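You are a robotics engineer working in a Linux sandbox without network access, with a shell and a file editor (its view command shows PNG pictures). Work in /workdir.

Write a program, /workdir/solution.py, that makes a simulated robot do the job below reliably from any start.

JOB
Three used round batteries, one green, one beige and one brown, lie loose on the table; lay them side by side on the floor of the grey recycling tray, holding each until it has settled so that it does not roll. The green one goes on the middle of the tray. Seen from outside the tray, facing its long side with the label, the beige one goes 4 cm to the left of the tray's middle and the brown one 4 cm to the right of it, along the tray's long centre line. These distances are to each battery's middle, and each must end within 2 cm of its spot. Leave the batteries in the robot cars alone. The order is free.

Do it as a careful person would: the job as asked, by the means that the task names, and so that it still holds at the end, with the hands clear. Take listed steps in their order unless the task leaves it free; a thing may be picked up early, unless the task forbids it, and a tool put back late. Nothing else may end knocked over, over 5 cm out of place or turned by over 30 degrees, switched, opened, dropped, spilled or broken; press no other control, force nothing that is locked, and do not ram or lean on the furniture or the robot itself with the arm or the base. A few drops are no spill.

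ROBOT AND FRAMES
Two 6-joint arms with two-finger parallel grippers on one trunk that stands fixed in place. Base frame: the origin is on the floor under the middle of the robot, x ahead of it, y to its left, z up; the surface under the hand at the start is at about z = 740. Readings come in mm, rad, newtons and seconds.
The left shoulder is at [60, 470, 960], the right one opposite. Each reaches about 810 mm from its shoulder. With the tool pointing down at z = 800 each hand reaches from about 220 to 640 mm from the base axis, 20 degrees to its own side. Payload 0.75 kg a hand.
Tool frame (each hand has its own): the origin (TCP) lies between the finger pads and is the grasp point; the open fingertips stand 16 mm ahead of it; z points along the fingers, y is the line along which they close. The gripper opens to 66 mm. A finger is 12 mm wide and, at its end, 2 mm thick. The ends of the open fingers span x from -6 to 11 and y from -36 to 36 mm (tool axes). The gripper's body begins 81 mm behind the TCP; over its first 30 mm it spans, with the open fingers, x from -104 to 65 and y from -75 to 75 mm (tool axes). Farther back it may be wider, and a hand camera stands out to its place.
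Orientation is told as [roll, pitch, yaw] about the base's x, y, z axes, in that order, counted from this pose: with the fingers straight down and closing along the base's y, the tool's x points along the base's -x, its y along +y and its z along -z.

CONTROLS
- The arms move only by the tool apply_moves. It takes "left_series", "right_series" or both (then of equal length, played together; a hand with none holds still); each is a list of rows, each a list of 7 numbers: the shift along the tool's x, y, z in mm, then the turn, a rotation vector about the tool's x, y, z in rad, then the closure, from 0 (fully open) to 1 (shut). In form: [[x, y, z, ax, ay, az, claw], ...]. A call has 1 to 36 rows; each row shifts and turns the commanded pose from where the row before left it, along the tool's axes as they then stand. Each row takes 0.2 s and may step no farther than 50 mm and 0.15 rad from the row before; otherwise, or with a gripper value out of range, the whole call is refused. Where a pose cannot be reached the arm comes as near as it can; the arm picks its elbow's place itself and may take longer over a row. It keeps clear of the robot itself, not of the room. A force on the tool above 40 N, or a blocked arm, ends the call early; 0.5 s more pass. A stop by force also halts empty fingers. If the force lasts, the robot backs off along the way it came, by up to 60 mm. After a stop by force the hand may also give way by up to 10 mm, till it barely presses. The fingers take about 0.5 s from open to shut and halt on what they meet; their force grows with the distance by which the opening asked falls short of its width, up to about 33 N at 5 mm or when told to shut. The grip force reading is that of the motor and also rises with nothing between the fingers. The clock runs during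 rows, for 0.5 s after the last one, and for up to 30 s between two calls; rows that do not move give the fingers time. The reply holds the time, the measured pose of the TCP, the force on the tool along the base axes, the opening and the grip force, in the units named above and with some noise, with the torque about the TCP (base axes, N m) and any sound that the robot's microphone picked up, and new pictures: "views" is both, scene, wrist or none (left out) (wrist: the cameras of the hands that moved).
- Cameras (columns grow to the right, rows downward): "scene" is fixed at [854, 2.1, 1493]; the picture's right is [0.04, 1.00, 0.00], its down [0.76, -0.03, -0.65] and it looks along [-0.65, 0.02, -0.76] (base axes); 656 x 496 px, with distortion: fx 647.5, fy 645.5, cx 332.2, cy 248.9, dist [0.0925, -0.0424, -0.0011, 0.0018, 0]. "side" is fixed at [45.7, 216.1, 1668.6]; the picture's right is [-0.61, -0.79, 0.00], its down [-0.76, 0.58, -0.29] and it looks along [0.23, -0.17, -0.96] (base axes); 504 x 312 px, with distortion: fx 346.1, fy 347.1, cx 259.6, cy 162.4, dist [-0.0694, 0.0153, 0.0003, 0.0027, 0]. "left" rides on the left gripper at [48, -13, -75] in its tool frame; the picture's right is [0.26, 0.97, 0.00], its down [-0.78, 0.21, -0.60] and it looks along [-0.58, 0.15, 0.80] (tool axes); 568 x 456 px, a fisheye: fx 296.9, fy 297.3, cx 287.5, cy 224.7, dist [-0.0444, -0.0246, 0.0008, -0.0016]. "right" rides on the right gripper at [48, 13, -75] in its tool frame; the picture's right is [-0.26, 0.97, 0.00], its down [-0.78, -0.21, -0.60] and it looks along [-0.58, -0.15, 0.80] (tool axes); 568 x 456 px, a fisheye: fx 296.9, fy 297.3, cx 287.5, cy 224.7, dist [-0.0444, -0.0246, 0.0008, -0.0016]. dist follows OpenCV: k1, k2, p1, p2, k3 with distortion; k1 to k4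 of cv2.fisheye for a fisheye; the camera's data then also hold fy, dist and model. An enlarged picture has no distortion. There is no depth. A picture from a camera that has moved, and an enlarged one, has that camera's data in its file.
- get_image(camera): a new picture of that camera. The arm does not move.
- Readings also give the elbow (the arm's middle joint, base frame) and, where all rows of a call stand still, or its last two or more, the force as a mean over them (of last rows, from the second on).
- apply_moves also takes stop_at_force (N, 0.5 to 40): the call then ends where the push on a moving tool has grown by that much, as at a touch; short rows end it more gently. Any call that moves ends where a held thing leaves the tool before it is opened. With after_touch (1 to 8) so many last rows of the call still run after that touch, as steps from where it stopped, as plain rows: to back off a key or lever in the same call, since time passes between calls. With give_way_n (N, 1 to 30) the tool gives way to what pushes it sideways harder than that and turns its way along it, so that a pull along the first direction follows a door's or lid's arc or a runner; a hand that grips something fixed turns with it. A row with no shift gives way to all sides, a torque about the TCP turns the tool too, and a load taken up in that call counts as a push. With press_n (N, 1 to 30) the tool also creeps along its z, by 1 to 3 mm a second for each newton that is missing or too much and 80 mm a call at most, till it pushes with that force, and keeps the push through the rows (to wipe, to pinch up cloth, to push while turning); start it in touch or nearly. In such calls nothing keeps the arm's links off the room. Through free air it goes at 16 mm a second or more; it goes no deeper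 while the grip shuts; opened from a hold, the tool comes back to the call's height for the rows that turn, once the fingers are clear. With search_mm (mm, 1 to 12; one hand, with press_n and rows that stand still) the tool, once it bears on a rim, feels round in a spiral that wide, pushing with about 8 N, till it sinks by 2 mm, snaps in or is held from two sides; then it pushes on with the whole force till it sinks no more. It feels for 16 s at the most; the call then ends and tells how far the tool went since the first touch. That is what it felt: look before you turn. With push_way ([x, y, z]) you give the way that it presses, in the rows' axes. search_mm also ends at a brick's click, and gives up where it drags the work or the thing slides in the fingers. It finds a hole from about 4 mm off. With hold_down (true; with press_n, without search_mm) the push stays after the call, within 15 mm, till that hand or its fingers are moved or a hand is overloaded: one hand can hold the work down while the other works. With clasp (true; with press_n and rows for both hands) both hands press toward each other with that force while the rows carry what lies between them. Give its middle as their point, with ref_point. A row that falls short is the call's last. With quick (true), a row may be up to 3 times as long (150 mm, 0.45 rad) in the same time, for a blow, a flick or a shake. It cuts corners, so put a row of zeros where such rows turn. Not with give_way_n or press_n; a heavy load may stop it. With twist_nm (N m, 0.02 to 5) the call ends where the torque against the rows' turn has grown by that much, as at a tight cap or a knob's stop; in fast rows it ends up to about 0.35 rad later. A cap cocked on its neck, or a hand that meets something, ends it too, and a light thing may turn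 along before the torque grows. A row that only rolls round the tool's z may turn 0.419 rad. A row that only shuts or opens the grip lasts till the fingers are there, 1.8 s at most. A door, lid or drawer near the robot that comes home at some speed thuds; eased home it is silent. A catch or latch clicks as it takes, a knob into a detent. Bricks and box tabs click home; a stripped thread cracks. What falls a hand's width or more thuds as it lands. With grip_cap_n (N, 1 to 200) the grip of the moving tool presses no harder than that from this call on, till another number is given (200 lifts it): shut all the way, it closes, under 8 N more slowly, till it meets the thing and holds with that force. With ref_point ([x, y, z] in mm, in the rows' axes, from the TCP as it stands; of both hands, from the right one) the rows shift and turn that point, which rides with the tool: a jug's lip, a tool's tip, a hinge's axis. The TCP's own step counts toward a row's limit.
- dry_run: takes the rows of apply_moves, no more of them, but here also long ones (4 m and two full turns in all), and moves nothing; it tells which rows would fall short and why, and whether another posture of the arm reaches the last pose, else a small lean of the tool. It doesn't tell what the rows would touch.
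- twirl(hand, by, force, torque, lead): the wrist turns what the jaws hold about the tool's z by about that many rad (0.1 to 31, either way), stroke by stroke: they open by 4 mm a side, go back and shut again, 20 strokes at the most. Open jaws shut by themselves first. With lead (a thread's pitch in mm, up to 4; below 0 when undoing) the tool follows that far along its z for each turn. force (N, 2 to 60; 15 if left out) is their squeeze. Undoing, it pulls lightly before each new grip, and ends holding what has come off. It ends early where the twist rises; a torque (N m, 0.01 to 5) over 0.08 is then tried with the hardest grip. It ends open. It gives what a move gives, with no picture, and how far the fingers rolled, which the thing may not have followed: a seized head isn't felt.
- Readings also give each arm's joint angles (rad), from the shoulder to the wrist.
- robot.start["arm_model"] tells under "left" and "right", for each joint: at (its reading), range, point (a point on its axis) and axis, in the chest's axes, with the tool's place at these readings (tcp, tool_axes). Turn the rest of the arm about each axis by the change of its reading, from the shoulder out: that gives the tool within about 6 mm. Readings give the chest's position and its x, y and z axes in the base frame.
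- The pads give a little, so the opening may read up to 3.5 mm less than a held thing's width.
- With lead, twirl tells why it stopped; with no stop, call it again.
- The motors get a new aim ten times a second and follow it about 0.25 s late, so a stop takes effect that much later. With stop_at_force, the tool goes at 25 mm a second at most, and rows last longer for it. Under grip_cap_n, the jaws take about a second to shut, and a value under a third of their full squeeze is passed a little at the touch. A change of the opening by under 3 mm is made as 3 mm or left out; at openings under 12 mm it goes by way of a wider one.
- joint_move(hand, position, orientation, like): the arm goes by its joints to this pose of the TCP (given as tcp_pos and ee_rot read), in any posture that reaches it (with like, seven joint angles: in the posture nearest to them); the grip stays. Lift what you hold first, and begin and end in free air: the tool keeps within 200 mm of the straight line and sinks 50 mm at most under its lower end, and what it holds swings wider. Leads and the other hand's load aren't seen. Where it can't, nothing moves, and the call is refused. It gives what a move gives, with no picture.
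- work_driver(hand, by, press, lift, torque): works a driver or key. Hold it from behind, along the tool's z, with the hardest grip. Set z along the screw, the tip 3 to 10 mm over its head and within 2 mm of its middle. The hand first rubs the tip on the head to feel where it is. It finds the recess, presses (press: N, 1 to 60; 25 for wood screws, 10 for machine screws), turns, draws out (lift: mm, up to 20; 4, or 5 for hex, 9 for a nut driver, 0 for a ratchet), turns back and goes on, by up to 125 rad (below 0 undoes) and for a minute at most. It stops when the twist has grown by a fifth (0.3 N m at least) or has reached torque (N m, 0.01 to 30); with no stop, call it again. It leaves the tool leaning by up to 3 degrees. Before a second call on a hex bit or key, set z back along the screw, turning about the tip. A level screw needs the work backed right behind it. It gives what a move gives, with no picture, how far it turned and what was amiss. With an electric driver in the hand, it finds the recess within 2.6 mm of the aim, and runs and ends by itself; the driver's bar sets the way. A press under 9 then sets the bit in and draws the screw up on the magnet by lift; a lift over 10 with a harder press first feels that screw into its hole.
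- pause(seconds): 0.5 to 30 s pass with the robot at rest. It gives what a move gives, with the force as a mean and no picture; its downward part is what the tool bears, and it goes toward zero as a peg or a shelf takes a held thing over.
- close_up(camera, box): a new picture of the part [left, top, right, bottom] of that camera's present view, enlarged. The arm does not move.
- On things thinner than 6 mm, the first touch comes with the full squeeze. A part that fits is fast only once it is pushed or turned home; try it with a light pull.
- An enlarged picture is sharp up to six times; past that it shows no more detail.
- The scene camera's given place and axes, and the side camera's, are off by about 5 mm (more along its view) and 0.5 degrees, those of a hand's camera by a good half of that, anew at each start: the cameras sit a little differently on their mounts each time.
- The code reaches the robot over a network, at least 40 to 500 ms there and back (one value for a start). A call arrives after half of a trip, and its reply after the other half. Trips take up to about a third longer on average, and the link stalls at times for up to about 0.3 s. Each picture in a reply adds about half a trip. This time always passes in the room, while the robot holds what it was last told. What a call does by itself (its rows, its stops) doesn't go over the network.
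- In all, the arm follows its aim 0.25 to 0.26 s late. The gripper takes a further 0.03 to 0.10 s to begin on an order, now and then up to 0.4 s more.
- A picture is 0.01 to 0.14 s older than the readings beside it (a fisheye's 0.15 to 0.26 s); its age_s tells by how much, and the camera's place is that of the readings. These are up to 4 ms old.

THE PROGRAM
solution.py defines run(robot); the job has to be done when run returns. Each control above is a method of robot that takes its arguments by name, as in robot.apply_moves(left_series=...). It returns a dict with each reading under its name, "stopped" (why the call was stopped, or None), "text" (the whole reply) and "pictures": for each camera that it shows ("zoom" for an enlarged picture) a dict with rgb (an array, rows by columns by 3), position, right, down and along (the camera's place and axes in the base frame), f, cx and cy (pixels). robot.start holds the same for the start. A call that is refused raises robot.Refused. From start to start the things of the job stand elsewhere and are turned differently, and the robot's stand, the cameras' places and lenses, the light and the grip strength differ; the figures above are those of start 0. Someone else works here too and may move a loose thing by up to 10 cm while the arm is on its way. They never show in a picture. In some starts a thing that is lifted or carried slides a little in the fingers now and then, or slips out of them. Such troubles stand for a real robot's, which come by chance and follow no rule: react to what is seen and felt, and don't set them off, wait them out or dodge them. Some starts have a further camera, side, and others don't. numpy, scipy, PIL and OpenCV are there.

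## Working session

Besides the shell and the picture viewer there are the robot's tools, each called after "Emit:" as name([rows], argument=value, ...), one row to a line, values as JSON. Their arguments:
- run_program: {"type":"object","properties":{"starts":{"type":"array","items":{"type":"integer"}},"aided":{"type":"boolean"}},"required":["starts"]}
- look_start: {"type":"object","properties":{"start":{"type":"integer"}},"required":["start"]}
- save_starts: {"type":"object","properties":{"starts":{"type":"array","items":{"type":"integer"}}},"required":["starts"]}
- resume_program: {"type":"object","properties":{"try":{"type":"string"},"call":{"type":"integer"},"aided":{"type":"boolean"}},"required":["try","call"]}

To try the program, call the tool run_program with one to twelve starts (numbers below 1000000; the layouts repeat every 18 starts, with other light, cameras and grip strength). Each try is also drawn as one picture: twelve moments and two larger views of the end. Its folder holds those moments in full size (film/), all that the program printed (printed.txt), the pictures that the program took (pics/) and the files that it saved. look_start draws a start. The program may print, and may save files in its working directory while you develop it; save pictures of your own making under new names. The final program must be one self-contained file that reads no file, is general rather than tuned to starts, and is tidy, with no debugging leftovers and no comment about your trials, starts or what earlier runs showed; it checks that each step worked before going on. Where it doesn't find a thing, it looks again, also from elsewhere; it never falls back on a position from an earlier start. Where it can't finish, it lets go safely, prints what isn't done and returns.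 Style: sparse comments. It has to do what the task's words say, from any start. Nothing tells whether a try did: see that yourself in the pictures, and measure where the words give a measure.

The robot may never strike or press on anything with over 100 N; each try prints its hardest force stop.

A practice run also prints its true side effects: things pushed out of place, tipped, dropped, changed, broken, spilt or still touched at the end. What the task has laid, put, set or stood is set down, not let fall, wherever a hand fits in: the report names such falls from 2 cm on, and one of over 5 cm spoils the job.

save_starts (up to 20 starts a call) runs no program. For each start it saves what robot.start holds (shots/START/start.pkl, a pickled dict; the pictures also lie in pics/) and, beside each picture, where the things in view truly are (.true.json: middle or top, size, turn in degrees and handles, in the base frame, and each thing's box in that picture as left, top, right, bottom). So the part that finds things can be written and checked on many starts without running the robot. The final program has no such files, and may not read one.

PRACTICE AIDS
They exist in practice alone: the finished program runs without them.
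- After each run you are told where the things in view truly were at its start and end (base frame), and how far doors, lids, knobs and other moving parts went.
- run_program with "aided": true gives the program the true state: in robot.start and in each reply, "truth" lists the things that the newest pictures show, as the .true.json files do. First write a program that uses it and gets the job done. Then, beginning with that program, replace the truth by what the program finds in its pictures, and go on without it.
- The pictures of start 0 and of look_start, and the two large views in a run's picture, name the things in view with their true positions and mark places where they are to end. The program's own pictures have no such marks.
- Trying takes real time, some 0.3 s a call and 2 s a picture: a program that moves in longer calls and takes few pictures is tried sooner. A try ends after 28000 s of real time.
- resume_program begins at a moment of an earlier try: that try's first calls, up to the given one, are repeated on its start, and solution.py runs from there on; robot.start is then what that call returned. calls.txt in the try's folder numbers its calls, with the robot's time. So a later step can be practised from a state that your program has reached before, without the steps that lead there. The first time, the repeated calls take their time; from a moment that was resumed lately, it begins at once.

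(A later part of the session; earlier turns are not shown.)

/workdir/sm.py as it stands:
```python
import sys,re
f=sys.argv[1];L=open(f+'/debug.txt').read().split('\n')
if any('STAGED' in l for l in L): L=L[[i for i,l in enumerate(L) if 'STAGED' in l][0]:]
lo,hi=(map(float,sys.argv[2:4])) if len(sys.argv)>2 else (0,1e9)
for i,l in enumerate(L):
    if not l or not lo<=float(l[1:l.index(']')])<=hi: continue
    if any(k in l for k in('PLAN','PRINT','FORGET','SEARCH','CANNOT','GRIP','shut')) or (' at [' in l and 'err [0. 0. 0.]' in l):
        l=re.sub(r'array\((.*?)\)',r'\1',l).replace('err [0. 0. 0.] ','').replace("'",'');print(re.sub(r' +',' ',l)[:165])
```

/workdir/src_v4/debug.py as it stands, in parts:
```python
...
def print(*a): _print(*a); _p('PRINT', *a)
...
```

Emit:
run_program(starts=[200,201,202,203,204,205,206,207,208,209,210,211])

```text
start 200: the program ran to its end; ended at 251 s after 161 calls; force stops 0; side effects: none; picture: runs/026_start200/film.png
truly, at the start (base frame, mm): rechargeable battery middle [290.0, -167.0, 747.0], turned -90.0 degrees; grey recycling tray floor top [290.0, 31.0, 742.0], turned -105.0 degrees; alkaline battery middle [339.0, 169.0, 747.0], turned -90.0 degrees; alkaline battery middle [343.0, -218.0, 747.0], turned -90.0 degrees; empty tape core middle [431.0, -205.0, 749.0], turned -90.0 degrees; tester plunger middle [471.0, -273.0, 759.0], slid to -0.0 (shut 0.0, open 8.0); grey recycling tray middle [290.0, 31.0, 751.0], turned -105.0 degrees; marker pen middle [426.0, 210.0, 749.0], turned -70.0 degrees; insulating tape middle [486.0, -140.0, 749.0], turned -90.0 degrees; pliers middle [423.0, 30.0, 748.0], turned -98.0 degrees; battery tester middle [471.0, -315.0, 753.0], turned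 -90.0 degrees; cross screwdriver middle [421.0, 380.0, 755.0], turned -78.0 degrees
truly, at the end (base frame, mm): rechargeable battery middle [290.0, 35.0, 751.0], turned 165.0 degrees; grey recycling tray floor top [290.0, 31.0, 742.0], turned -105.0 degrees; alkaline battery middle [303.0, 70.0, 751.0], turned -17.0 degrees; alkaline battery middle [280.0, -6.0, 751.0], turned 164.0 degrees; cross screwdriver middle [421.0, 380.0, 755.0], turned -78.0 degrees; battery tester middle [471.0, -315.0, 753.0], turned -90.0 degrees; tester plunger middle [471.0, -273.0, 759.0], slid to -0.0 (shut 0.0, open 8.0); blue battery tray middle [555.0, -500.0, 751.0], turned -90.0 degrees; marker pen middle [426.0, 210.0, 749.0], turned -70.0 degrees; empty tape core middle [431.0, -205.0, 749.0], turned -90.0 degrees; sponge middle [435.0, -690.0, 756.0]; kitchen scale middle [410.0, 690.0, 749.0], turned -90.0 degrees; insulating tape middle [486.0, -140.0, 749.0], turned -90.0 degrees; test wheel middle [705.0, -426.0, 790.0], turned to -0.0 degrees (shut 0.0, open 360.0); sprung charger contact middle [549.0, -737.0, 760.0], slid to -0.0 (shut 0.0, open 3.0); motor test rig middle [725.0, -400.0, 770.0], turned -90.0 degrees
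truly, parts that move: tester plunger slides from 0 (shut) to 8 (open) mm: -0 at the start, -0 to -0 on the way, -0 at the end; kitchen scale tare button slides from 0 (shut) to 2 (open) mm: -0 at the start, -0 to -0 on the way, -0 at the end; test wheel turns from 0 (shut) to 360 (open) degrees: -0 at the start, -0 to -0 on the way, -0 at the end; charger lid turns from 0 (shut) to 105 (open) degrees: -0 at the start, -0 to -0 on the way, -0 at the end; sprung charger contact slides from 0 (shut) to 3 (open) mm: -0 at the start, -0 to -0 on the way, -0 at the end
The green battery lies on its spot.
The brown battery lies on its spot.
The beige battery lies on its spot.

start 201: the program ran to its end; ended at 363 s after 233 calls; force stops 0; side effects: none; picture: runs/026_start201/film.png
truly, at the start (base frame, mm): rechargeable battery middle [360.0, -193.0, 747.0], turned -90.0 degrees; grey recycling tray floor top [352.0, -24.0, 742.0], turned 15.0 degrees; alkaline battery middle [390.0, 365.0, 747.0], turned -90.0 degrees; alkaline battery middle [516.0, -234.0, 747.0], turned -90.0 degrees; empty tape core middle [574.0, -155.0, 749.0], turned -90.0 degrees; tester plunger middle [614.0, -223.0, 759.0], slid to -0.0 (shut 0.0, open 8.0); battery tester middle [614.0, -265.0, 753.0], turned -90.0 degrees; grey recycling tray middle [352.0, -24.0, 751.0], turned 15.0 degrees; insulating tape middle [629.0, -90.0, 749.0], turned -90.0 degrees; blue battery tray middle [555.0, -450.0, 751.0], turned -90.0 degrees; test wheel middle [705.0, -376.0, 790.0], turned to -0.0 degrees (shut 0.0, open 360.0); pliers middle [566.0, 80.0, 748.0], turned -98.0 degrees; motor test rig middle [725.0, -350.0, 770.0], turned -90.0 degrees; marker pen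 middle [569.0, 260.0, 749.0], turned -70.0 degrees; drive wheel middle [781.0, -139.0, 773.0], turned to -0.0 degrees (shut 0.0, open 360.0); jumper wire middle [821.0, -125.0, 861.0]
truly, at the end (base frame, mm): rechargeable battery middle [357.0, -23.0, 751.0], turned -76.0 degrees; grey recycling tray floor top [353.0, -23.0, 742.0], turned 15.0 degrees; alkaline battery middle [311.0, -39.0, 751.0], turned 105.0 degrees; alkaline battery middle [391.0, -7.0, 751.0], turned -75.0 degrees; cross screwdriver middle [564.0, 430.0, 755.0], turned -77.0 degrees; blue battery tray middle [555.0, -450.0, 751.0], turned -90.0 degrees; sponge middle [435.0, -640.0, 756.0]; kitchen scale tare button middle [324.0, 685.0, 759.0], slid to -0.0 (shut 0.0, open 2.0); marker pen middle [569.0, 260.0, 749.0], turned -70.0 degrees; kitchen scale middle [410.0, 740.0, 749.0], turned -90.0 degrees; battery tester middle [614.0, -265.0, 753.0], turned -90.0 degrees; sprung charger contact middle [549.0, -687.0, 760.0], slid to -0.0 (shut 0.0, open 3.0); tester plunger middle [614.0, -223.0, 759.0], slid to -0.0 (shut 0.0, open 8.0); test wheel middle [705.0, -376.0, 790.0], turned to -0.0 degrees (shut 0.0, open 360.0); charger lid middle [574.0, -705.0, 772.0], turned to -0.0 degrees (shut 0.0, open 105.0); empty tape core middle [574.0, -155.0, 749.0], turned -90.0 degrees
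truly, parts that move: tester plunger slides from 0 (shut) to 8 (open) mm: -0 at the start, -0 to -0 on the way, -0 at the end; test wheel turns from 0 (shut) to 360 (open) degrees: -0 at the start, -0 to -0 on the way, -0 at the end; drive wheel turns from 0 (shut) to 360 (open) degrees: -0 at the start, -0 to -0 on the way, -0 at the end; kitchen scale tare button slides from 0 (shut) to 2 (open) mm: -0 at the start, -0 to -0 on the way, -0 at the end; charger lid turns from 0 (shut) to 105 (open) degrees: -0 at the start, -0 to -0 on the way, -0 at the end; sprung charger contact slides from 0 (shut) to 3 (open) mm: -0 at the start, -0 to -0 on the way, -0 at the end
Setback: the right arm was stopped: stopped in row 9 (right hand): the held thing left the tool; the commanded pose is now the measured one
Setback: the beige battery is not where it was seen
The green battery lies on its spot.
The brown battery lies on its spot.
The beige battery lies on its spot.

start 202: the program ran to its end; ended at 397 s after 267 calls; force stops 0; side effects: none; picture: runs/026_start202/film.png
truly, at the start (base frame, mm): rechargeable battery middle [439.0, -153.0, 747.0], turned -90.0 degrees; grey recycling tray floor top [387.0, 110.0, 742.0], turned -176.0 degrees; alkaline battery middle [319.0, 232.0, 747.0], turned -90.0 degrees; alkaline battery middle [488.0, -184.0, 747.0], turned -90.0 degrees; grey recycling tray middle [387.0, 110.0, 751.0], turned -176.0 degrees; empty tape core middle [585.0, -145.0, 749.0], turned -90.0 degrees; tester plunger middle [625.0, -213.0, 759.0], slid to -0.0 (shut 0.0, open 8.0); battery tester middle [625.0, -255.0, 753.0], turned -90.0 degrees; insulating tape middle [640.0, -80.0, 749.0], turned -90.0 degrees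; pliers middle [577.0, 90.0, 748.0], turned -98.0 degrees; marker pen middle [580.0, 270.0, 749.0], turned -70.0 degrees; cross screwdriver middle [575.0, 440.0, 755.0], turned -78.0 degrees
truly, at the end (base frame, mm): rechargeable battery middle [389.0, 111.0, 751.0], turned -86.0 degrees; grey recycling tray floor top [387.0, 110.0, 742.0], turned -176.0 degrees; alkaline battery middle [427.0, 116.0, 751.0], turned -85.0 degrees; alkaline battery middle [344.0, 109.0, 751.0], turned -88.0 degrees; cross screwdriver middle [575.0, 440.0, 755.0], turned -78.0 degrees; blue battery tray middle [605.0, -500.0, 751.0], turned -90.0 degrees; kitchen scale middle [460.0, 690.0, 749.0], turned -90.0 degrees; marker pen middle [580.0, 270.0, 749.0], turned -70.0 degrees; sponge middle [485.0, -690.0, 756.0]; grey recycling tray middle [387.0, 110.0, 751.0], turned -176.0 degrees; battery tester middle [625.0, -255.0, 753.0], turned -90.0 degrees; tester plunger middle [625.0, -213.0, 759.0], slid to -0.0 (shut 0.0, open 8.0); empty tape core middle [585.0, -145.0, 749.0], turned -90.0 degrees; sprung charger contact middle [599.0, -737.0, 760.0], slid to -0.0 (shut 0.0, open 3.0); pliers middle [577.0, 90.0, 748.0], turned -98.0 degrees
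truly, parts that move: tester plunger slides from 0 (shut) to 8 (open) mm: -0 at the start, -0 to -0 on the way, -0 at the end; kitchen scale tare button slides from 0 (shut) to 2 (open) mm: -0 at the start, -0 to -0 on the way, -0 at the end; test wheel turns from 0 (shut) to 360 (open) degrees: -0 at the start, -0 to -0 on the way, -0 at the end; drive wheel turns from 0 (shut) to 360 (open) degrees: -0 at the start, -0 to -0 on the way, -0 at the end; sprung charger contact slides from 0 (shut) to 3 (open) mm: -0 at the start, -0 to -0 on the way, -0 at the end
The green battery lies on its spot.
The brown battery lies on its spot.
The beige battery lies on its spot.

start 203: the program ran to its end; ended at 367 s after 202 calls; force stops 0; side effects: none; picture: runs/026_start203/film.png
truly, at the start (base frame, mm): rechargeable battery middle [419.0, -114.0, 747.0], turned -90.0 degrees; grey recycling tray floor top [348.0, 19.0, 742.0], turned -9.0 degrees; alkaline battery middle [313.0, 357.0, 747.0], turned -90.0 degrees; alkaline battery middle [371.0, -202.0, 747.0], turned -90.0 degrees; empty tape core middle [489.0, -155.0, 749.0], turned -90.0 degrees; grey recycling tray middle [348.0, 19.0, 751.0], turned -9.0 degrees; insulating tape middle [544.0, -90.0, 749.0], turned -90.0 degrees; marker pen middle [484.0, 260.0, 749.0], turned -70.0 degrees; tester plunger middle [529.0, -223.0, 759.0], slid to -0.0 (shut 0.0, open 8.0); pliers middle [481.0, 80.0, 748.0], turned -98.0 degrees; battery tester middle [529.0, -265.0, 753.0], turned -90.0 degrees; cross screwdriver middle [479.0, 430.0, 755.0], turned -78.0 degrees; blue battery tray middle [605.0, -450.0, 751.0], turned -90.0 degrees
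truly, at the end (base frame, mm): rechargeable battery middle [351.0, 28.0, 751.0], turned -97.0 degrees; grey recycling tray floor top [349.0, 19.0, 742.0], turned -9.0 degrees; alkaline battery middle [310.0, 27.0, 751.0], turned -99.0 degrees; alkaline battery middle [383.0, 18.0, 751.0], turned -99.0 degrees; cross screwdriver middle [479.0, 430.0, 755.0], turned -78.0 degrees; marker pen middle [484.0, 260.0, 749.0], turned -70.0 degrees; battery tester middle [529.0, -265.0, 753.0], turned -90.0 degrees; sponge middle [485.0, -640.0, 756.0]; blue battery tray middle [605.0, -450.0, 751.0], turned -90.0 degrees; tester plunger middle [529.0, -223.0, 759.0], slid to -0.0 (shut 0.0, open 8.0); empty tape core middle [489.0, -155.0, 749.0], turned -90.0 degrees; kitchen scale middle [460.0, 740.0, 749.0], turned -90.0 degrees; pliers middle [481.0, 80.0, 748.0], turned -98.0 degrees; sprung charger contact middle [599.0, -687.0, 760.0], slid to -0.0 (shut 0.0, open 3.0); charger lid middle [624.0, -705.0, 772.0], turned to -0.0 degrees (shut 0.0, open 105.0); insulating tape middle [544.0, -90.0, 749.0], turned -90.0 degrees
truly, parts that move: tester plunger slides from 0 (shut) to 8 (open) mm: -0 at the start, -0 to -0 on the way, -0 at the end; kitchen scale tare button slides from 0 (shut) to 2 (open) mm: -0 at the start, -0 to -0 on the way, -0 at the end; charger lid turns from 0 (shut) to 105 (open) degrees: -0 at the start, -0 to -0 on the way, -0 at the end; drive wheel turns from 0 (shut) to 360 (open) degrees: -0 at the start, -0 to -0 on the way, -0 at the end; test wheel turns from 0 (shut) to 360 (open) degrees: -0 at the start, -0 to -0 on the way, -0 at the end; sprung charger contact slides from 0 (shut) to 3 (open) mm: -0 at the start, -0 to -0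 on the way, -0 at the end
The green battery lies on its spot.
The brown battery lies on its spot.
The beige battery lies on its spot.

start 204: the program ran to its end; ended at 429 s after 234 calls; force stops 0; side effects: none; picture: runs/026_start204/film.png
truly, at the start (base frame, mm): rechargeable battery middle [354.0, -103.0, 747.0], turned -90.0 degrees; grey recycling tray floor top [342.0, 121.0, 742.0], turned 157.0 degrees; alkaline battery middle [301.0, 325.0, 747.0], turned -90.0 degrees; alkaline battery middle [447.0, 0.0, 747.0], turned -90.0 degrees; marker pen middle [480.0, 350.0, 749.0], turned -70.0 degrees; empty tape core middle [485.0, -65.0, 749.0], turned -90.0 degrees; pliers middle [477.0, 170.0, 748.0], turned -98.0 degrees; grey recycling tray middle [342.0, 121.0, 751.0], turned 157.0 degrees; tester plunger middle [525.0, -133.0, 759.0], slid to -0.0 (shut 0.0, open 8.0); insulating tape middle [540.0, 0.0, 749.0], turned -90.0 degrees; battery tester middle [525.0, -175.0, 753.0], turned -90.0 degrees; cross screwdriver middle [475.0, 520.0, 755.0], turned -78.0 degrees; computer power plug middle [701.0, 312.0, 744.0], turned -54.0 degrees; jumper wire middle [750.0, -100.0, 809.0]; kitchen scale tare button middle [274.0, 685.0, 759.0], slid to -0.0 (shut 0.0, open 2.0); jumper wire middle [752.0, -104.0, 803.0]
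truly, at the end (base frame, mm): rechargeable battery middle [346.0, 118.0, 751.0], turned -114.0 degrees; grey recycling tray floor top [343.0, 120.0, 742.0], turned 157.0 degrees; alkaline battery middle [380.0, 107.0, 751.0], turned -113.0 degrees; alkaline battery middle [309.0, 137.0, 751.0], turned -111.0 degrees; marker pen middle [480.0, 350.0, 749.0], turned -70.0 degrees; cross screwdriver middle [475.0, 520.0, 755.0], turned -78.0 degrees; blue battery tray middle [505.0, -450.0, 751.0], turned -90.0 degrees; sponge middle [385.0, -640.0, 756.0]; pliers middle [477.0, 170.0, 748.0], turned -98.0 degrees; sprung charger contact middle [499.0, -687.0, 760.0], slid to -0.0 (shut 0.0, open 3.0); test wheel middle [655.0, -376.0, 790.0], turned to -0.0 degrees (shut 0.0, open 360.0); grey recycling tray middle [343.0, 120.0, 751.0], turned 157.0 degrees; kitchen scale middle [360.0, 740.0, 749.0], turned -90.0 degrees; battery tester middle [525.0, -175.0, 753.0], turned -90.0 degrees; charger lid middle [524.0, -705.0, 772.0], turned to -0.0 degrees (shut 0.0, open 105.0); battery charger middle [520.0, -705.0, 754.0], turned -90.0 degrees
truly, parts that move: tester plunger slides from 0 (shut) to 8 (open) mm: -0 at the start, -0 to -0 on the way, -0 at the end; kitchen scale tare button slides from 0 (shut) to 2 (open) mm: -0 at the start, -0 to -0 on the way, -0 at the end; drive wheel turns from 0 (shut) to 360 (open) degrees: -0 at the start, -0 to -0 on the way, -0 at the end; test wheel turns from 0 (shut) to 360 (open) degrees: -0 at the start, -0 to -0 on the way, -0 at the end; charger lid turns from 0 (shut) to 105 (open) degrees: -0 at the start, -0 to -0 on the way, -0 at the end; sprung charger contact slides from 0 (shut) to 3 (open) mm: -0 at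 the start, -0 to -0 on the way, -0 at the end
The green battery lies on its spot.
The brown battery lies on its spot.
The beige battery lies on its spot.

start 205: the program ran to its end; ended at 248 s after 174 calls; force stops 0; side effects: none; picture: runs/026_start205/film.png
truly, at the start (base frame, mm): rechargeable battery middle [295.0, -203.0, 747.0], turned -90.0 degrees; grey recycling tray floor top [364.0, 59.0, 742.0], turned 173.0 degrees; alkaline battery middle [358.0, 251.0, 747.0], turned -90.0 degrees; alkaline battery middle [331.0, -63.0, 747.0], turned -90.0 degrees; marker pen middle [493.0, 260.0, 749.0], turned -70.0 degrees; grey recycling tray middle [364.0, 59.0, 751.0], turned 173.0 degrees; pliers middle [490.0, 80.0, 748.0], turned -98.0 degrees; empty tape core middle [498.0, -155.0, 749.0], turned -90.0 degrees; cross screwdriver middle [488.0, 430.0, 755.0], turned -78.0 degrees; insulating tape middle [553.0, -90.0, 749.0], turned -90.0 degrees; tester plunger middle [538.0, -223.0, 759.0], slid to -0.0 (shut 0.0, open 8.0); battery tester middle [538.0, -265.0, 753.0], turned -90.0 degrees
truly, at the end (base frame, mm): rechargeable battery middle [351.0, 65.0, 751.0], turned -96.0 degrees; grey recycling tray floor top [362.0, 59.0, 742.0], turned 173.0 degrees; alkaline battery middle [403.0, 57.0, 751.0], turned -97.0 degrees; alkaline battery middle [316.0, 66.0, 751.0], turned -96.0 degrees; cross screwdriver middle [488.0, 430.0, 755.0], turned -78.0 degrees; sponge middle [435.0, -640.0, 756.0]; blue battery tray middle [555.0, -450.0, 751.0], turned -90.0 degrees; marker pen middle [493.0, 260.0, 749.0], turned -70.0 degrees; battery tester middle [538.0, -265.0, 753.0], turned -90.0 degrees; tester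 plunger middle [538.0, -223.0, 759.0], slid to -0.0 (shut 0.0, open 8.0); kitchen scale middle [410.0, 740.0, 749.0], turned -90.0 degrees; empty tape core middle [498.0, -155.0, 749.0], turned -90.0 degrees; sprung charger contact middle [549.0, -687.0, 760.0], slid to -0.0 (shut 0.0, open 3.0); charger lid middle [574.0, -705.0, 772.0], turned to -0.0 degrees (shut 0.0, open 105.0); test wheel middle [705.0, -376.0, 790.0], turned to -0.0 degrees (shut 0.0, open 360.0); battery charger middle [570.0, -705.0, 754.0], turned -90.0 degrees
truly, parts that move: tester plunger slides from 0 (shut) to 8 (open) mm: -0 at the start, -0 to -0 on the way, -0 at the end; kitchen scale tare button slides from 0 (shut) to 2 (open) mm: -0 at the start, -0 to -0 on the way, -0 at the end; charger lid turns from 0 (shut) to 105 (open) degrees: -0 at the start, -0 to -0 on the way, -0 at the end; test wheel turns from 0 (shut) to 360 (open) degrees: -0 at the start, -0 to -0 on the way, -0 at the end; sprung charger contact slides from 0 (shut) to 3 (open) mm: -0 at the start, -0 to -0 on the way, -0 at the end
The green battery lies on its spot.
The brown battery lies on its spot.
The beige battery lies on its spot.

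start 206: the program ran to its end; ended at 403 s after 219 calls; force stops 0; side effects: none; picture: runs/026_start206/film.png
truly, at the start (base frame, mm): rechargeable battery middle [265.0, -183.0, 747.0], turned -90.0 degrees; grey recycling tray floor top [341.0, 168.0, 742.0], turned 5.0 degrees; alkaline battery middle [241.0, 239.0, 747.0], turned -90.0 degrees; alkaline battery middle [345.0, -107.0, 747.0], turned -90.0 degrees; grey recycling tray middle [341.0, 168.0, 751.0], turned 5.0 degrees; marker pen middle [480.0, 349.0, 749.0], turned -70.0 degrees; empty tape core middle [485.0, -66.0, 749.0], turned -90.0 degrees; pliers middle [477.0, 169.0, 748.0], turned -98.0 degrees; tester plunger middle [525.0, -134.0, 759.0], slid to -0.0 (shut 0.0, open 8.0); insulating tape middle [540.0, -1.0, 749.0], turned -90.0 degrees; battery tester middle [525.0, -176.0, 753.0], turned -90.0 degrees; cross screwdriver middle [475.0, 519.0, 755.0], turned -77.0 degrees; computer power plug middle [701.0, 313.0, 744.0], turned -54.0 degrees; jumper wire middle [750.0, -100.0, 809.0]; distance sensor middle [743.0, 151.0, 792.0], turned -92.0 degrees; jumper wire middle [771.0, 327.0, 810.0]
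truly, at the end (base frame, mm): rechargeable battery middle [344.0, 172.0, 751.0], turned -85.0 degrees; grey recycling tray floor top [342.0, 167.0, 742.0], turned 5.0 degrees; alkaline battery middle [304.0, 173.0, 751.0], turned -84.0 degrees; alkaline battery middle [386.0, 171.0, 751.0], turned -86.0 degrees; cross screwdriver middle [475.0, 519.0, 755.0], turned -77.0 degrees; marker pen middle [480.0, 349.0, 749.0], turned -70.0 degrees; blue battery tray middle [505.0, -450.0, 751.0], turned -90.0 degrees; sponge middle [385.0, -640.0, 756.0]; kitchen scale tare button middle [274.0, 685.0, 759.0], slid to -0.0 (shut 0.0, open 2.0); grey recycling tray middle [342.0, 167.0, 751.0], turned 5.0 degrees; pliers middle [477.0, 169.0, 748.0], turned -98.0 degrees; sprung charger contact middle [499.0, -687.0, 760.0], slid to -0.0 (shut 0.0, open 3.0); test wheel middle [655.0, -376.0, 790.0], turned to -0.0 degrees (shut 0.0, open 360.0); kitchen scale middle [360.0, 740.0, 749.0], turned -90.0 degrees; battery tester middle [525.0, -176.0, 753.0], turned -90.0 degrees; charger lid middle [524.0, -705.0, 772.0], turned to -0.0 degrees (shut 0.0, open 105.0)
truly, parts that move: tester plunger slides from 0 (shut) to 8 (open) mm: -0 at the start, -0 to -0 on the way, -0 at the end; kitchen scale tare button slides from 0 (shut) to 2 (open) mm: -0 at the start, -0 to -0 on the way, -0 at the end; test wheel turns from 0 (shut) to 360 (open) degrees: -0 at the start, -0 to -0 on the way, -0 at the end; charger lid turns from 0 (shut) to 105 (open) degrees: -0 at the start, -0 to -0 on the way, -0 at the end; drive wheel turns from 0 (shut) to 360 (open) degrees: -0 at the start, -0 to -0 on the way, -0 at the end; sprung charger contact slides from 0 (shut) to 3 (open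) mm: -0 at the start, -0 to -0 on the way, -0 at the end
The green battery lies on its spot.
The brown battery lies on its spot.
The beige battery lies on its spot.

start 207: the program ran to its end; ended at 562 s after 322 calls; force stops 0; side effects: none; picture: runs/026_start207/film.png
truly, at the start (base frame, mm): rechargeable battery middle [439.0, -106.0, 747.0], turned -90.0 degrees; grey recycling tray floor top [349.0, 135.0, 742.0], turned 104.0 degrees; alkaline battery middle [286.0, 272.0, 747.0], turned -90.0 degrees; alkaline battery middle [361.0, -154.0, 747.0], turned -90.0 degrees; marker pen middle [478.0, 310.0, 749.0], turned -70.0 degrees; grey recycling tray middle [349.0, 135.0, 751.0], turned 104.0 degrees; empty tape core middle [483.0, -105.0, 749.0], turned -90.0 degrees; pliers middle [475.0, 130.0, 748.0], turned -98.0 degrees; tester plunger middle [523.0, -173.0, 759.0], slid to -0.0 (shut 0.0, open 8.0); cross screwdriver middle [473.0, 480.0, 755.0], turned -77.0 degrees; insulating tape middle [538.0, -40.0, 749.0], turned -90.0 degrees; battery tester middle [523.0, -215.0, 753.0], turned -90.0 degrees; blue battery tray middle [555.0, -400.0, 751.0], turned -90.0 degrees; computer power plug middle [751.0, 363.0, 744.0], turned -54.0 degrees
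truly, at the end (base frame, mm): rechargeable battery middle [356.0, 130.0, 751.0], turned 15.0 degrees; grey recycling tray floor top [350.0, 133.0, 742.0], turned 104.0 degrees; alkaline battery middle [364.0, 95.0, 751.0], turned 15.0 degrees; alkaline battery middle [343.0, 163.0, 751.0], turned 15.0 degrees; cross screwdriver middle [473.0, 480.0, 755.0], turned -77.0 degrees; sponge middle [435.0, -590.0, 756.0]; marker pen middle [478.0, 310.0, 749.0], turned -70.0 degrees; blue battery tray middle [555.0, -400.0, 751.0], turned -90.0 degrees; battery tester middle [523.0, -215.0, 753.0], turned -90.0 degrees; grey recycling tray middle [350.0, 133.0, 751.0], turned 104.0 degrees; kitchen scale tare button middle [324.0, 735.0, 759.0], slid to -0.0 (shut 0.0, open 2.0); sprung charger contact middle [549.0, -637.0, 760.0], slid to -0.0 (shut 0.0, open 3.0); tester plunger middle [523.0, -173.0, 759.0], slid to -0.0 (shut 0.0, open 8.0); pliers middle [475.0, 130.0, 748.0], turned -98.0 degrees; charger lid middle [574.0, -655.0, 772.0], turned to -0.0 degrees (shut 0.0, open 105.0); battery charger middle [570.0, -655.0, 754.0], turned -90.0 degrees
truly, parts that move: tester plunger slides from 0 (shut) to 8 (open) mm: -0 at the start, -0 to -0 on the way, -0 at the end; kitchen scale tare button slides from 0 (shut) to 2 (open) mm: -0 at the start, -0 to -0 on the way, -0 at the end; test wheel turns from 0 (shut) to 360 (open) degrees: -0 at the start, -0 to -0 on the way, -0 at the end; charger lid turns from 0 (shut) to 105 (open) degrees: -0 at the start, -0 to -0 on the way, -0 at the end; drive wheel turns from 0 (shut) to 360 (open) degrees: -0 at the start, -0 to -0 on the way, -0 at the end; sprung charger contact slides from 0 (shut) to 3 (open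) mm: -0 at the start, -0 to -0 on the way, -0 at the end
The green battery lies on its spot.
The brown battery lies on its spot.
The beige battery lies on its spot.

start 208: the program ran to its end; ended at 256 s after 165 calls; force stops 0; side effects: none; picture: runs/026_start208/film.png
truly, at the start (base frame, mm): rechargeable battery middle [298.0, -141.0, 747.0], turned -90.0 degrees; grey recycling tray floor top [272.0, 65.0, 742.0], turned -177.0 degrees; alkaline battery middle [319.0, 337.0, 747.0], turned -90.0 degrees; alkaline battery middle [251.0, -70.0, 747.0], turned -90.0 degrees; marker pen middle [416.0, 310.0, 749.0], turned -70.0 degrees; pliers middle [413.0, 130.0, 748.0], turned -98.0 degrees; grey recycling tray middle [272.0, 65.0, 751.0], turned -177.0 degrees; empty tape core middle [421.0, -105.0, 749.0], turned -90.0 degrees; insulating tape middle [476.0, -40.0, 749.0], turned -90.0 degrees; tester plunger middle [461.0, -173.0, 759.0], slid to -0.0 (shut 0.0, open 8.0); cross screwdriver middle [411.0, 480.0, 755.0], turned -78.0 degrees; battery tester middle [461.0, -215.0, 753.0], turned -90.0 degrees; distance sensor middle [743.0, 201.0, 792.0], turned -92.0 degrees; computer power plug middle [701.0, 362.0, 744.0], turned -54.0 degrees; jumper wire middle [779.0, 173.0, 827.0]; wireless module middle [772.0, 196.0, 792.0], turned -92.0 degrees
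truly, at the end (base frame, mm): rechargeable battery middle [275.0, 64.0, 751.0], turned -86.0 degrees; grey recycling tray floor top [272.0, 65.0, 742.0], turned -177.0 degrees; alkaline battery middle [315.0, 70.0, 751.0], turned -84.0 degrees; alkaline battery middle [239.0, 64.0, 751.0], turned -87.0 degrees; cross screwdriver middle [411.0, 480.0, 755.0], turned -78.0 degrees; marker pen middle [416.0, 310.0, 749.0], turned -70.0 degrees; sponge middle [385.0, -590.0, 756.0]; blue battery tray middle [505.0, -400.0, 751.0], turned -90.0 degrees; battery tester middle [461.0, -215.0, 753.0], turned -90.0 degrees; sprung charger contact middle [499.0, -637.0, 760.0], slid to -0.0 (shut 0.0, open 3.0); charger lid middle [524.0, -655.0, 772.0], turned to -0.0 degrees (shut 0.0, open 105.0); tester plunger middle [461.0, -173.0, 759.0], slid to -0.0 (shut 0.0, open 8.0); battery charger middle [520.0, -655.0, 754.0], turned -90.0 degrees; pliers middle [413.0, 130.0, 748.0], turned -98.0 degrees; iron cord middle [633.0, -525.0, 748.0]; test wheel middle [655.0, -326.0, 790.0], turned to -0.0 degrees (shut 0.0, open 360.0)
truly, parts that move: tester plunger slides from 0 (shut) to 8 (open) mm: -0 at the start, -0 to -0 on the way, -0 at the end; kitchen scale tare button slides from 0 (shut) to 2 (open) mm: -0 at the start, -0 to -0 on the way, -0 at the end; charger lid turns from 0 (shut) to 105 (open) degrees: -0 at the start, -0 to -0 on the way, -0 at the end; test wheel turns from 0 (shut) to 360 (open) degrees: -0 at the start, -0 to -0 on the way, -0 at the end; sprung charger contact slides from 0 (shut) to 3 (open) mm: -0 at the start, -0 to -0 on the way, -0 at the end
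The green battery lies on its spot.
The brown battery lies on its spot.
The beige battery lies on its spot.

start 209: the program ran to its end; ended at 384 s after 253 calls; force stops 0; side effects: none; picture: runs/026_start209/film.png
truly, at the start (base frame, mm): rechargeable battery middle [371.0, -68.0, 747.0], turned -90.0 degrees; grey recycling tray floor top [419.0, 99.0, 742.0], turned 133.0 degrees; alkaline battery middle [414.0, 382.0, 747.0], turned -90.0 degrees; alkaline battery middle [523.0, -76.0, 747.0], turned -90.0 degrees; marker pen middle [565.0, 260.0, 749.0], turned -70.0 degrees; grey recycling tray middle [419.0, 99.0, 751.0], turned 133.0 degrees; cross screwdriver middle [560.0, 430.0, 755.0], turned -77.0 degrees; pliers middle [562.0, 80.0, 748.0], turned -98.0 degrees; empty tape core middle [570.0, -155.0, 749.0], turned -90.0 degrees; insulating tape middle [625.0, -90.0, 749.0], turned -90.0 degrees; computer power plug middle [751.0, 313.0, 744.0], turned -54.0 degrees; tester plunger middle [610.0, -223.0, 759.0], slid to -0.0 (shut 0.0, open 8.0); distance sensor middle [793.0, 151.0, 792.0], turned -92.0 degrees; jumper wire middle [821.0, 327.0, 810.0]; jumper wire middle [802.0, 373.0, 781.0]; battery tester middle [610.0, -265.0, 753.0], turned -90.0 degrees
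truly, at the end (base frame, mm): rechargeable battery middle [430.0, 100.0, 751.0], turned 44.0 degrees; grey recycling tray floor top [420.0, 98.0, 742.0], turned 133.0 degrees; alkaline battery middle [451.0, 74.0, 751.0], turned 41.0 degrees; alkaline battery middle [396.0, 130.0, 751.0], turned 43.0 degrees; cross screwdriver middle [560.0, 430.0, 755.0], turned -77.0 degrees; sponge middle [435.0, -640.0, 756.0]; blue battery tray middle [555.0, -450.0, 751.0], turned -90.0 degrees; kitchen scale tare button middle [324.0, 685.0, 759.0], slid to -0.0 (shut 0.0, open 2.0); marker pen middle [565.0, 260.0, 749.0], turned -70.0 degrees; kitchen scale middle [410.0, 740.0, 749.0], turned -90.0 degrees; battery tester middle [610.0, -265.0, 753.0], turned -90.0 degrees; sprung charger contact middle [549.0, -687.0, 760.0], slid to -0.0 (shut 0.0, open 3.0); grey recycling tray middle [420.0, 98.0, 751.0], turned 133.0 degrees; tester plunger middle [610.0, -223.0, 759.0], slid to -0.0 (shut 0.0, open 8.0); charger lid middle [574.0, -705.0, 772.0], turned to -0.0 degrees (shut 0.0, open 105.0); test wheel middle [705.0, -376.0, 790.0], turned to -0.0 degrees (shut 0.0, open 360.0)
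truly, parts that move: tester plunger slides from 0 (shut) to 8 (open) mm: -0 at the start, -0 to -0 on the way, -0 at the end; kitchen scale tare button slides from 0 (shut) to 2 (open) mm: -0 at the start, -0 to -0 on the way, -0 at the end; charger lid turns from 0 (shut) to 105 (open) degrees: -0 at the start, -0 to -0 on the way, -0 at the end; drive wheel turns from 0 (shut) to 360 (open) degrees: -0 at the start, -0 to -0 on the way, -0 at the end; test wheel turns from 0 (shut) to 360 (open) degrees: -0 at the start, -0 to -0 on the way, -0 at the end; sprung charger contact slides from 0 (shut) to 3 (open) mm: -0 at the start, -0 to -0 on the way, -0 at the end
Setback: the left arm was stopped: stopped in row 8 (left hand): the held thing left the tool; the commanded pose is now the measured one
The green battery lies on its spot.
The brown battery lies on its spot.
The beige battery lies on its spot.

start 210: the program ran to its end; ended at 277 s after 192 calls; force stops 0; side effects: none; picture: runs/026_start210/film.png
truly, at the start (base frame, mm): rechargeable battery middle [363.0, -131.0, 747.0], turned -90.0 degrees; grey recycling tray floor top [326.0, 72.0, 742.0], turned -6.0 degrees; alkaline battery middle [411.0, 192.0, 747.0], turned -90.0 degrees; alkaline battery middle [361.0, -213.0, 747.0], turned -90.0 degrees; empty tape core middle [477.0, -155.0, 749.0], turned -90.0 degrees; tester plunger middle [517.0, -223.0, 759.0], slid to -0.0 (shut 0.0, open 8.0); grey recycling tray middle [326.0, 72.0, 751.0], turned -6.0 degrees; insulating tape middle [532.0, -90.0, 749.0], turned -90.0 degrees; battery tester middle [517.0, -265.0, 753.0], turned -90.0 degrees; pliers middle [469.0, 80.0, 748.0], turned -98.0 degrees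; marker pen middle [472.0, 260.0, 749.0], turned -70.0 degrees; blue battery tray middle [555.0, -450.0, 751.0], turned -90.0 degrees; test wheel middle [705.0, -376.0, 790.0], turned to -0.0 degrees (shut 0.0, open 360.0); cross screwdriver middle [467.0, 430.0, 755.0], turned -78.0 degrees; motor test rig middle [725.0, -350.0, 770.0], turned -90.0 degrees; drive wheel middle [781.0, -139.0, 773.0], turned to -0.0 degrees (shut 0.0, open 360.0)
truly, at the end (base frame, mm): rechargeable battery middle [321.0, 72.0, 751.0], turned -96.0 degrees; grey recycling tray floor top [325.0, 72.0, 742.0], turned -6.0 degrees; alkaline battery middle [293.0, 80.0, 751.0], turned -96.0 degrees; alkaline battery middle [368.0, 71.0, 751.0], turned -98.0 degrees; cross screwdriver middle [467.0, 430.0, 755.0], turned -78.0 degrees; sponge middle [435.0, -640.0, 756.0]; blue battery tray middle [555.0, -450.0, 751.0], turned -90.0 degrees; marker pen middle [472.0, 260.0, 749.0], turned -70.0 degrees; battery tester middle [517.0, -265.0, 753.0], turned -90.0 degrees; kitchen scale tare button middle [324.0, 685.0, 759.0], slid to -0.0 (shut 0.0, open 2.0); tester plunger middle [517.0, -223.0, 759.0], slid to -0.0 (shut 0.0, open 8.0); empty tape core middle [477.0, -155.0, 749.0], turned -90.0 degrees; sprung charger contact middle [549.0, -687.0, 760.0], slid to -0.0 (shut 0.0, open 3.0); kitchen scale middle [410.0, 740.0, 749.0], turned -90.0 degrees; charger lid middle [574.0, -705.0, 772.0], turned to -0.0 degrees (shut 0.0, open 105.0); test wheel middle [705.0, -376.0, 790.0], turned to -0.0 degrees (shut 0.0, open 360.0)
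truly, parts that move: tester plunger slides from 0 (shut) to 8 (open) mm: -0 at the start, -0 to -0 on the way, -0 at the end; test wheel turns from 0 (shut) to 360 (open) degrees: -0 at the start, -0 to -0 on the way, -0 at the end; drive wheel turns from 0 (shut) to 360 (open) degrees: -0 at the start, -0 to -0 on the way, -0 at the end; kitchen scale tare button slides from 0 (shut) to 2 (open) mm: -0 at the start, -0 to -0 on the way, -0 at the end; charger lid turns from 0 (shut) to 105 (open) degrees: -0 at the start, -0 to -0 on the way, -0 at the end; sprung charger contact slides from 0 (shut) to 3 (open) mm: -0 at the start, -0 to -0 on the way, -0 at the end
The green battery lies on its spot.
The brown battery lies on its spot.
The beige battery lies on its spot.

start 211: the program ran to its end; ended at 300 s after 197 calls; force stops 0; side effects: none; picture: runs/026_start211/film.png
truly, at the start (base frame, mm): rechargeable battery middle [435.0, -147.0, 747.0], turned -90.0 degrees; grey recycling tray floor top [385.0, 73.0, 742.0], turned 129.0 degrees; alkaline battery middle [342.0, 268.0, 747.0], turned -90.0 degrees; alkaline battery middle [511.0, -20.0, 747.0], turned -90.0 degrees; grey recycling tray middle [385.0, 73.0, 751.0], turned 129.0 degrees; empty tape core middle [587.0, -105.0, 749.0], turned -90.0 degrees; tester plunger middle [627.0, -173.0, 759.0], slid to -0.0 (shut 0.0, open 8.0); insulating tape middle [642.0, -40.0, 749.0], turned -90.0 degrees; battery tester middle [627.0, -215.0, 753.0], turned -90.0 degrees; pliers middle [579.0, 130.0, 748.0], turned -98.0 degrees; marker pen middle [582.0, 310.0, 749.0], turned -70.0 degrees; blue battery tray middle [555.0, -400.0, 751.0], turned -90.0 degrees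; test wheel middle [705.0, -326.0, 790.0], turned to -0.0 degrees (shut 0.0, open 360.0); cross screwdriver middle [577.0, 480.0, 755.0], turned -78.0 degrees
truly, at the end (base frame, mm): rechargeable battery middle [384.0, 63.0, 751.0], turned -141.0 degrees; grey recycling tray floor top [385.0, 73.0, 742.0], turned 129.0 degrees; alkaline battery middle [412.0, 45.0, 751.0], turned 39.0 degrees; alkaline battery middle [358.0, 95.0, 751.0], turned -142.0 degrees; sponge middle [435.0, -590.0, 756.0]; blue battery tray middle [555.0, -400.0, 751.0], turned -90.0 degrees; cross screwdriver middle [577.0, 480.0, 755.0], turned -78.0 degrees; marker pen middle [582.0, 310.0, 749.0], turned -70.0 degrees; sprung charger contact middle [549.0, -637.0, 760.0], slid to -0.0 (shut 0.0, open 3.0); kitchen scale tare button middle [324.0, 735.0, 759.0], slid to -0.0 (shut 0.0, open 2.0); charger lid middle [574.0, -655.0, 772.0], turned to -0.0 degrees (shut 0.0, open 105.0); battery charger middle [570.0, -655.0, 754.0], turned -90.0 degrees; iron cord middle [683.0, -525.0, 748.0]; grey recycling tray middle [385.0, 73.0, 751.0], turned 129.0 degrees; battery tester middle [627.0, -215.0, 753.0], turned -90.0 degrees; test wheel middle [705.0, -326.0, 790.0], turned to -0.0 degrees (shut 0.0, open 360.0)
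truly, parts that move: tester plunger slides from 0 (shut) to 8 (open) mm: -0 at the start, -0 to -0 on the way, -0 at the end; test wheel turns from 0 (shut) to 360 (open) degrees: -0 at the start, -0 to -0 on the way, -0 at the end; kitchen scale tare button slides from 0 (shut) to 2 (open) mm: -0 at the start, -0 to -0 on the way, -0 at the end; charger lid turns from 0 (shut) to 105 (open) degrees: -0 at the start, -0 to -0 on the way, -0 at the end; drive wheel turns from 0 (shut) to 360 (open) degrees: -0 at the start, -0 to -0 on the way, -0 at the end; sprung charger contact slides from 0 (shut) to 3 (open) mm: -0 at the start, -0 to -0 on the way, -0 at the end
Setback: the fingers did not close on the brown battery
Setback: the brown battery needs another approach
The green battery lies on its spot.
The brown battery lies on its spot.
The beige battery lies on its spot.
```

```bash
cd /workdir && cat > er.py <<'EOF'
import sys,numpy as np
for ln in sys.stdin:
    v=ln.split()
    if not v: continue
    s,x,y,a,*p=map(float,v);u=np.array([np.cos(np.radians(a)),np.sin(np.radians(a))]);w=np.array([-u[1],u[0]])
    e=[np.array(p[2*i:2*i+2])-[x,y]-k*u for i,k in enumerate((0,-40,40))]
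    print(int(s),' '.join(f'{n}({q@u:+.0f},{q@w:+.0f})' for n,q in zip(('green','beige','brown'),e)),'max %.0f'%max(np.hypot(*q) for q in e))
EOF
python er.py <<'EOF'
200 290 31 -105 290 35 303 70 280 -6
201 353 -23 15 357 -23 311 -39 391 -7
202 387 110 -176 389 111 427 116 344 109
203 349 19 -9 351 28 310 27 383 18
204 343 120 157 346 118 380 107 309 137
205 362 59 173 351 65 403 57 316 66
206 342 167 5 344 172 304 173 386 171
207 350 133 104 356 130 364 95 343 163
208 272 65 -177 275 64 315 70 239 64
209 420 98 133 430 100 451 74 396 130
210 325 72 -6 321 72 293 80 368 71
211 385 73 129 384 63 412 45 358 95
EOF
python sm.py runs/026_start211; python sm.py runs/026_start201; python sm.py runs/026_start207
```

```text
200 green(-4,-1) beige(-1,+2) brown(-2,-0) max 4
201 green(+4,-1) beige(-5,-5) brown(+1,+6) max 7
202 green(-2,-1) beige(-0,-3) brown(+3,-2) max 4
203 green(+1,+9) beige(+0,+2) brown(-6,+4) max 9
204 green(-4,+1) beige(+1,-2) brown(-2,-2) max 4
205 green(+12,-5) beige(-1,-3) brown(+7,-1) max 13
206 green(+2,+5) beige(+3,+9) brown(+4,+0) max 10
207 green(-4,-5) beige(-0,-4) brown(-9,-0) max 9
208 green(-3,+1) beige(-3,-3) brown(-7,-1) max 7
209 green(-5,-9) beige(+1,-6) brown(-0,-4) max 10
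210 green(-4,-0) beige(+7,+5) brown(+3,+4) max 9
211 green(-7,+7) beige(+1,-3) brown(-6,+7) max 10
[27] PLAN (beige, left, 0.5, 0, [ 0., -0.], -88, [-2.4, -1.9], 38, None, 0.0, [0., 0.], 34, 0.0)
[35] GRIP 0.0 [0. 0.] 34 0.0 room 88.9
[54] #7 at [343.5 270.1 748.5] gap 34 sag -0.5 {beige: [345.1 268.7] 91d s0.82 off[1.4 1.6]} 
[56] shut [343.3 270. 748.8] gap 13.0
[105] PLAN (green, right, 5.2, -21, [20.9, 2.4], 96, [ 15.6, -14.3], 39, None, 0.0, [0., 0.], 34, 0.0)
[118] GRIP 0.0 [0. 0.] 34 0.0 room 90.9
[132] #20 at [ 444.6 -140.2 756.8] gap 34 sag 5.9 {green: [ 440.9 -148.1] 87d s0.73 off[ 8.1 -3.3]} {beige}
[134] shut [ 445. -139.9 757.3] gap 13.0
[179] PLAN (brown, right, 7.6, -24, [24. , -5.7], 91, [ 17.2, -17. ], 38, None, 0.0, [0., 0.], 34, 0.0)
[190] GRIP 0.0 [0. 0.] 34 0.0 room 53.2
[201] #31 at [521.2 -14.2 763.4] gap 34 sag 10.3 {brown: [515.3 -25.5] 88d s0.65 off[11.5 -5.4]} {green, beige}
[210] #32 at [516. -26.1 771.8] gap 34 sag 18.8 {brown: [513.1 -35.5] 88d s0.90 off[ 9.5 -2.6]} {green, beige}
[212] shut [517. -25.8 773.2] gap 0.0
[214] PRINT Setback: the fingers did not close on the brown battery
[220] PLAN (brown, right, 6.4, -24, [23.9, -3.6], 89, [ 17.2, -17. ], 38, None, 0.0, [0., 0.], 34, 0.0)
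[227] PRINT Setback: the brown battery needs another approach
[234] PLAN (brown, right, 15.0, -27, [27.1, -5.2], 92, [ 16.9, -21.1], 39, None, 0.0, [ 3.2, -12. ], 28, 6.0)
[245] GRIP 0.0 [ 3.3 -11.9] 28 6.0 room 69.3
[254] #43 at [527.1 -25.3 761.6] gap 28 sag 9.0 {brown: [522.8 -19.1] 90d s0.53 off[-6.2 -4.3]} {green, beige}
[256] shut [527.4 -25.2 761.9] gap 13.0
[300] PRINT The green battery lies on its spot.
[300] PRINT The brown battery lies on its spot.
[300] PRINT The beige battery lies on its spot.
[28] PLAN (green, right, 0.0, 0, [ 0., -0.], 87, [ 0., -0.], 105, None, 0.0, [0., 0.], 34, 0.0)
[41] GRIP 0.0 [0. 0.] 34 0.0 room 103.9
[64] #9 at [ 363.4 -197.6 746.2] gap 34 sag -2.9 {green: [ 363.2 -192.4] 97d s0.64 off[-5.2 0.4]} 
[67] shut [ 364. -197.4 746.8] gap 12.9
[73] PRINT Setback: the right arm was stopped: stopped in row 9 (right hand): the held thing left the tool; the commanded pose is now the measured one
[79] PLAN (green, right, 0.0, 0, [ 0., -0.], 84, [ 0., -0.], 105, None, 0.0, [0., 0.], 34, 0.0)
[98] GRIP 0.0 [0. 0.] 34 0.0 room 36.5
[115] #18 at [358.7 -26.9 750.2] gap 34 sag 1.1 {green: [358.7 -25. ] 96d s0.62 off[-1.9 0.1]} 
[117] shut [359.6 -26.6 750.3] gap 12.9
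[169] PLAN (beige, left, 0.6, -6, [-6. , -0.2], -88, [-5.7, -2. ], -70, None, 0.0, [0., 0.], 34, 0.0)
[189] FORGET beige [387.9 363.4] 92d s0.90
[189] PRINT Setback: the beige battery is not where it was seen
[194] PLAN (beige, left, 0.5, -6, [-1. , -5.9], -9, [-5.7, -2. ], -70, None, 0.0, [0., 0.], 34, 0.0)
[208] GRIP 0.0 [0. 0.] 34 0.0 room 370.8
[229] #41 at [312.8 429.8 748.2] gap 34 sag -1.3 {beige: [312.8 433. ] 164d s0.74 off[-0.9 3.1]} {green}
[231] shut [313.3 428.8 748.4] gap 12.9
[279] PLAN (brown, right, 0.4, -3, [ 3. , -0.1], 88, [ 3.7, -2. ], 106, None, 0.0, [0., 0.], 34, 0.0)
[290] GRIP 0.0 [0. 0.] 34 0.0 room 185.5
[311] #52 at [ 513.6 -236.6 746.2] gap 34 sag -3.3 {brown: [ 516.8 -231.1] 95d s0.68 off[-5.2 3.7]} {green, beige}
[313] shut [ 514.1 -236.2 746.5] gap 12.9
[362] PRINT The green battery lies on its spot.
[362] PRINT The brown battery lies on its spot.
[362] PRINT The beige battery lies on its spot.
[29] PLAN (beige, left, 0.1, 0, [ 0., -0.], -91, [ 0., -0.], 14, None, 0.0, [0., 0.], 34, 0.0)
[39] GRIP 0.0 [0. 0.] 34 0.0 room 51.9
[61] #7 at [282.6 267.5 747.6] gap 34 sag -1.5 {} 
[63] shut [282.9 267.3 747.8] gap 12.9
[119] PLAN (brown, right, 4.8, 0, [ 0., -0.], 90, [ 0., -0.], 90, [294. -24.] 90d s1.00, 0.0, [0., 0.], 34, 0.0)
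[133] GRIP 0.0 [0. 0.] 34 0.0 room 42.6
[154] #18 at [ 358.1 -162.2 748.4] gap 34 sag -0.7 {brown: [ 359.6 -160.7] 91d s0.71 off[-1.5 1.6]} {beige}
[157] shut [ 358.6 -162.3 748.6] gap 12.9
[207] PLAN (brown, left, 0.1, 0, [ 0., -0.], -90, [ 0., -0.], 17, None, 0.0, [0., 0.], 34, 0.0)
[221] GRIP 0.0 [0. 0.] 34 0.0 room 45.8
[242] #27 at [282.6 -19.9 745.9] gap 34 sag -3.2 {brown: [285. -21.9] 93d s0.71 off[2.2 2.3]} {beige}
[245] shut [283. -20.9 746.3] gap 12.7
[294] PLAN (brown, left, 0.1, 0, [ 0., -0.], 17, [ 0., -0.], 17, None, 0.0, [0., 0.], 34, 0.0)
[312] GRIP 0.0 [0. 0.] 34 0.0 room 19.0
[332] #37 at [354. 158.8 750.5] gap 34 sag 1.3 {brown: [355.5 157.4] -163d s0.68 off[ 1.1 -1.7]} {beige}
[334] shut [354.5 158.4 750.9] gap 12.9
[388] PLAN (green, right, 4.9, 0, [ 0., -0.], 90, [ 0., -0.], 90, [318. -24.] 90d s1.00, 0.0, [0., 0.], 34, 0.0)
[402] GRIP 0.0 [0. 0.] 34 0.0 room 162.5
[424] #47 at [ 436.5 -115.8 748.5] gap 34 sag -0.7 {green: [ 437.9 -112. ] 90d s0.62 off[-3.8 1.4]} {beige, brown}
[426] shut [ 437.1 -115.2 749. ] gap 12.9
[471] PLAN (green, left, 0.3, -3, [-3., 0.], -90, [ 0.9, -2.9], 17, None, 0.0, [0., 0.], 34, 0.0)
[484] GRIP 0.0 [0. 0.] 34 0.0 room 42.9
[507] #56 at [306.1 -20.3 746.5] gap 34 sag -2.8 {green: [309.5 -22.9] 93d s0.66 off[2.9 3.3]} {beige, brown}
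[510] shut [306.3 -20.4 746.7] gap 12.7
[561] PRINT The green battery lies on its spot.
[561] PRINT The brown battery lies on its spot.
[561] PRINT The beige battery lies on its spot.
```

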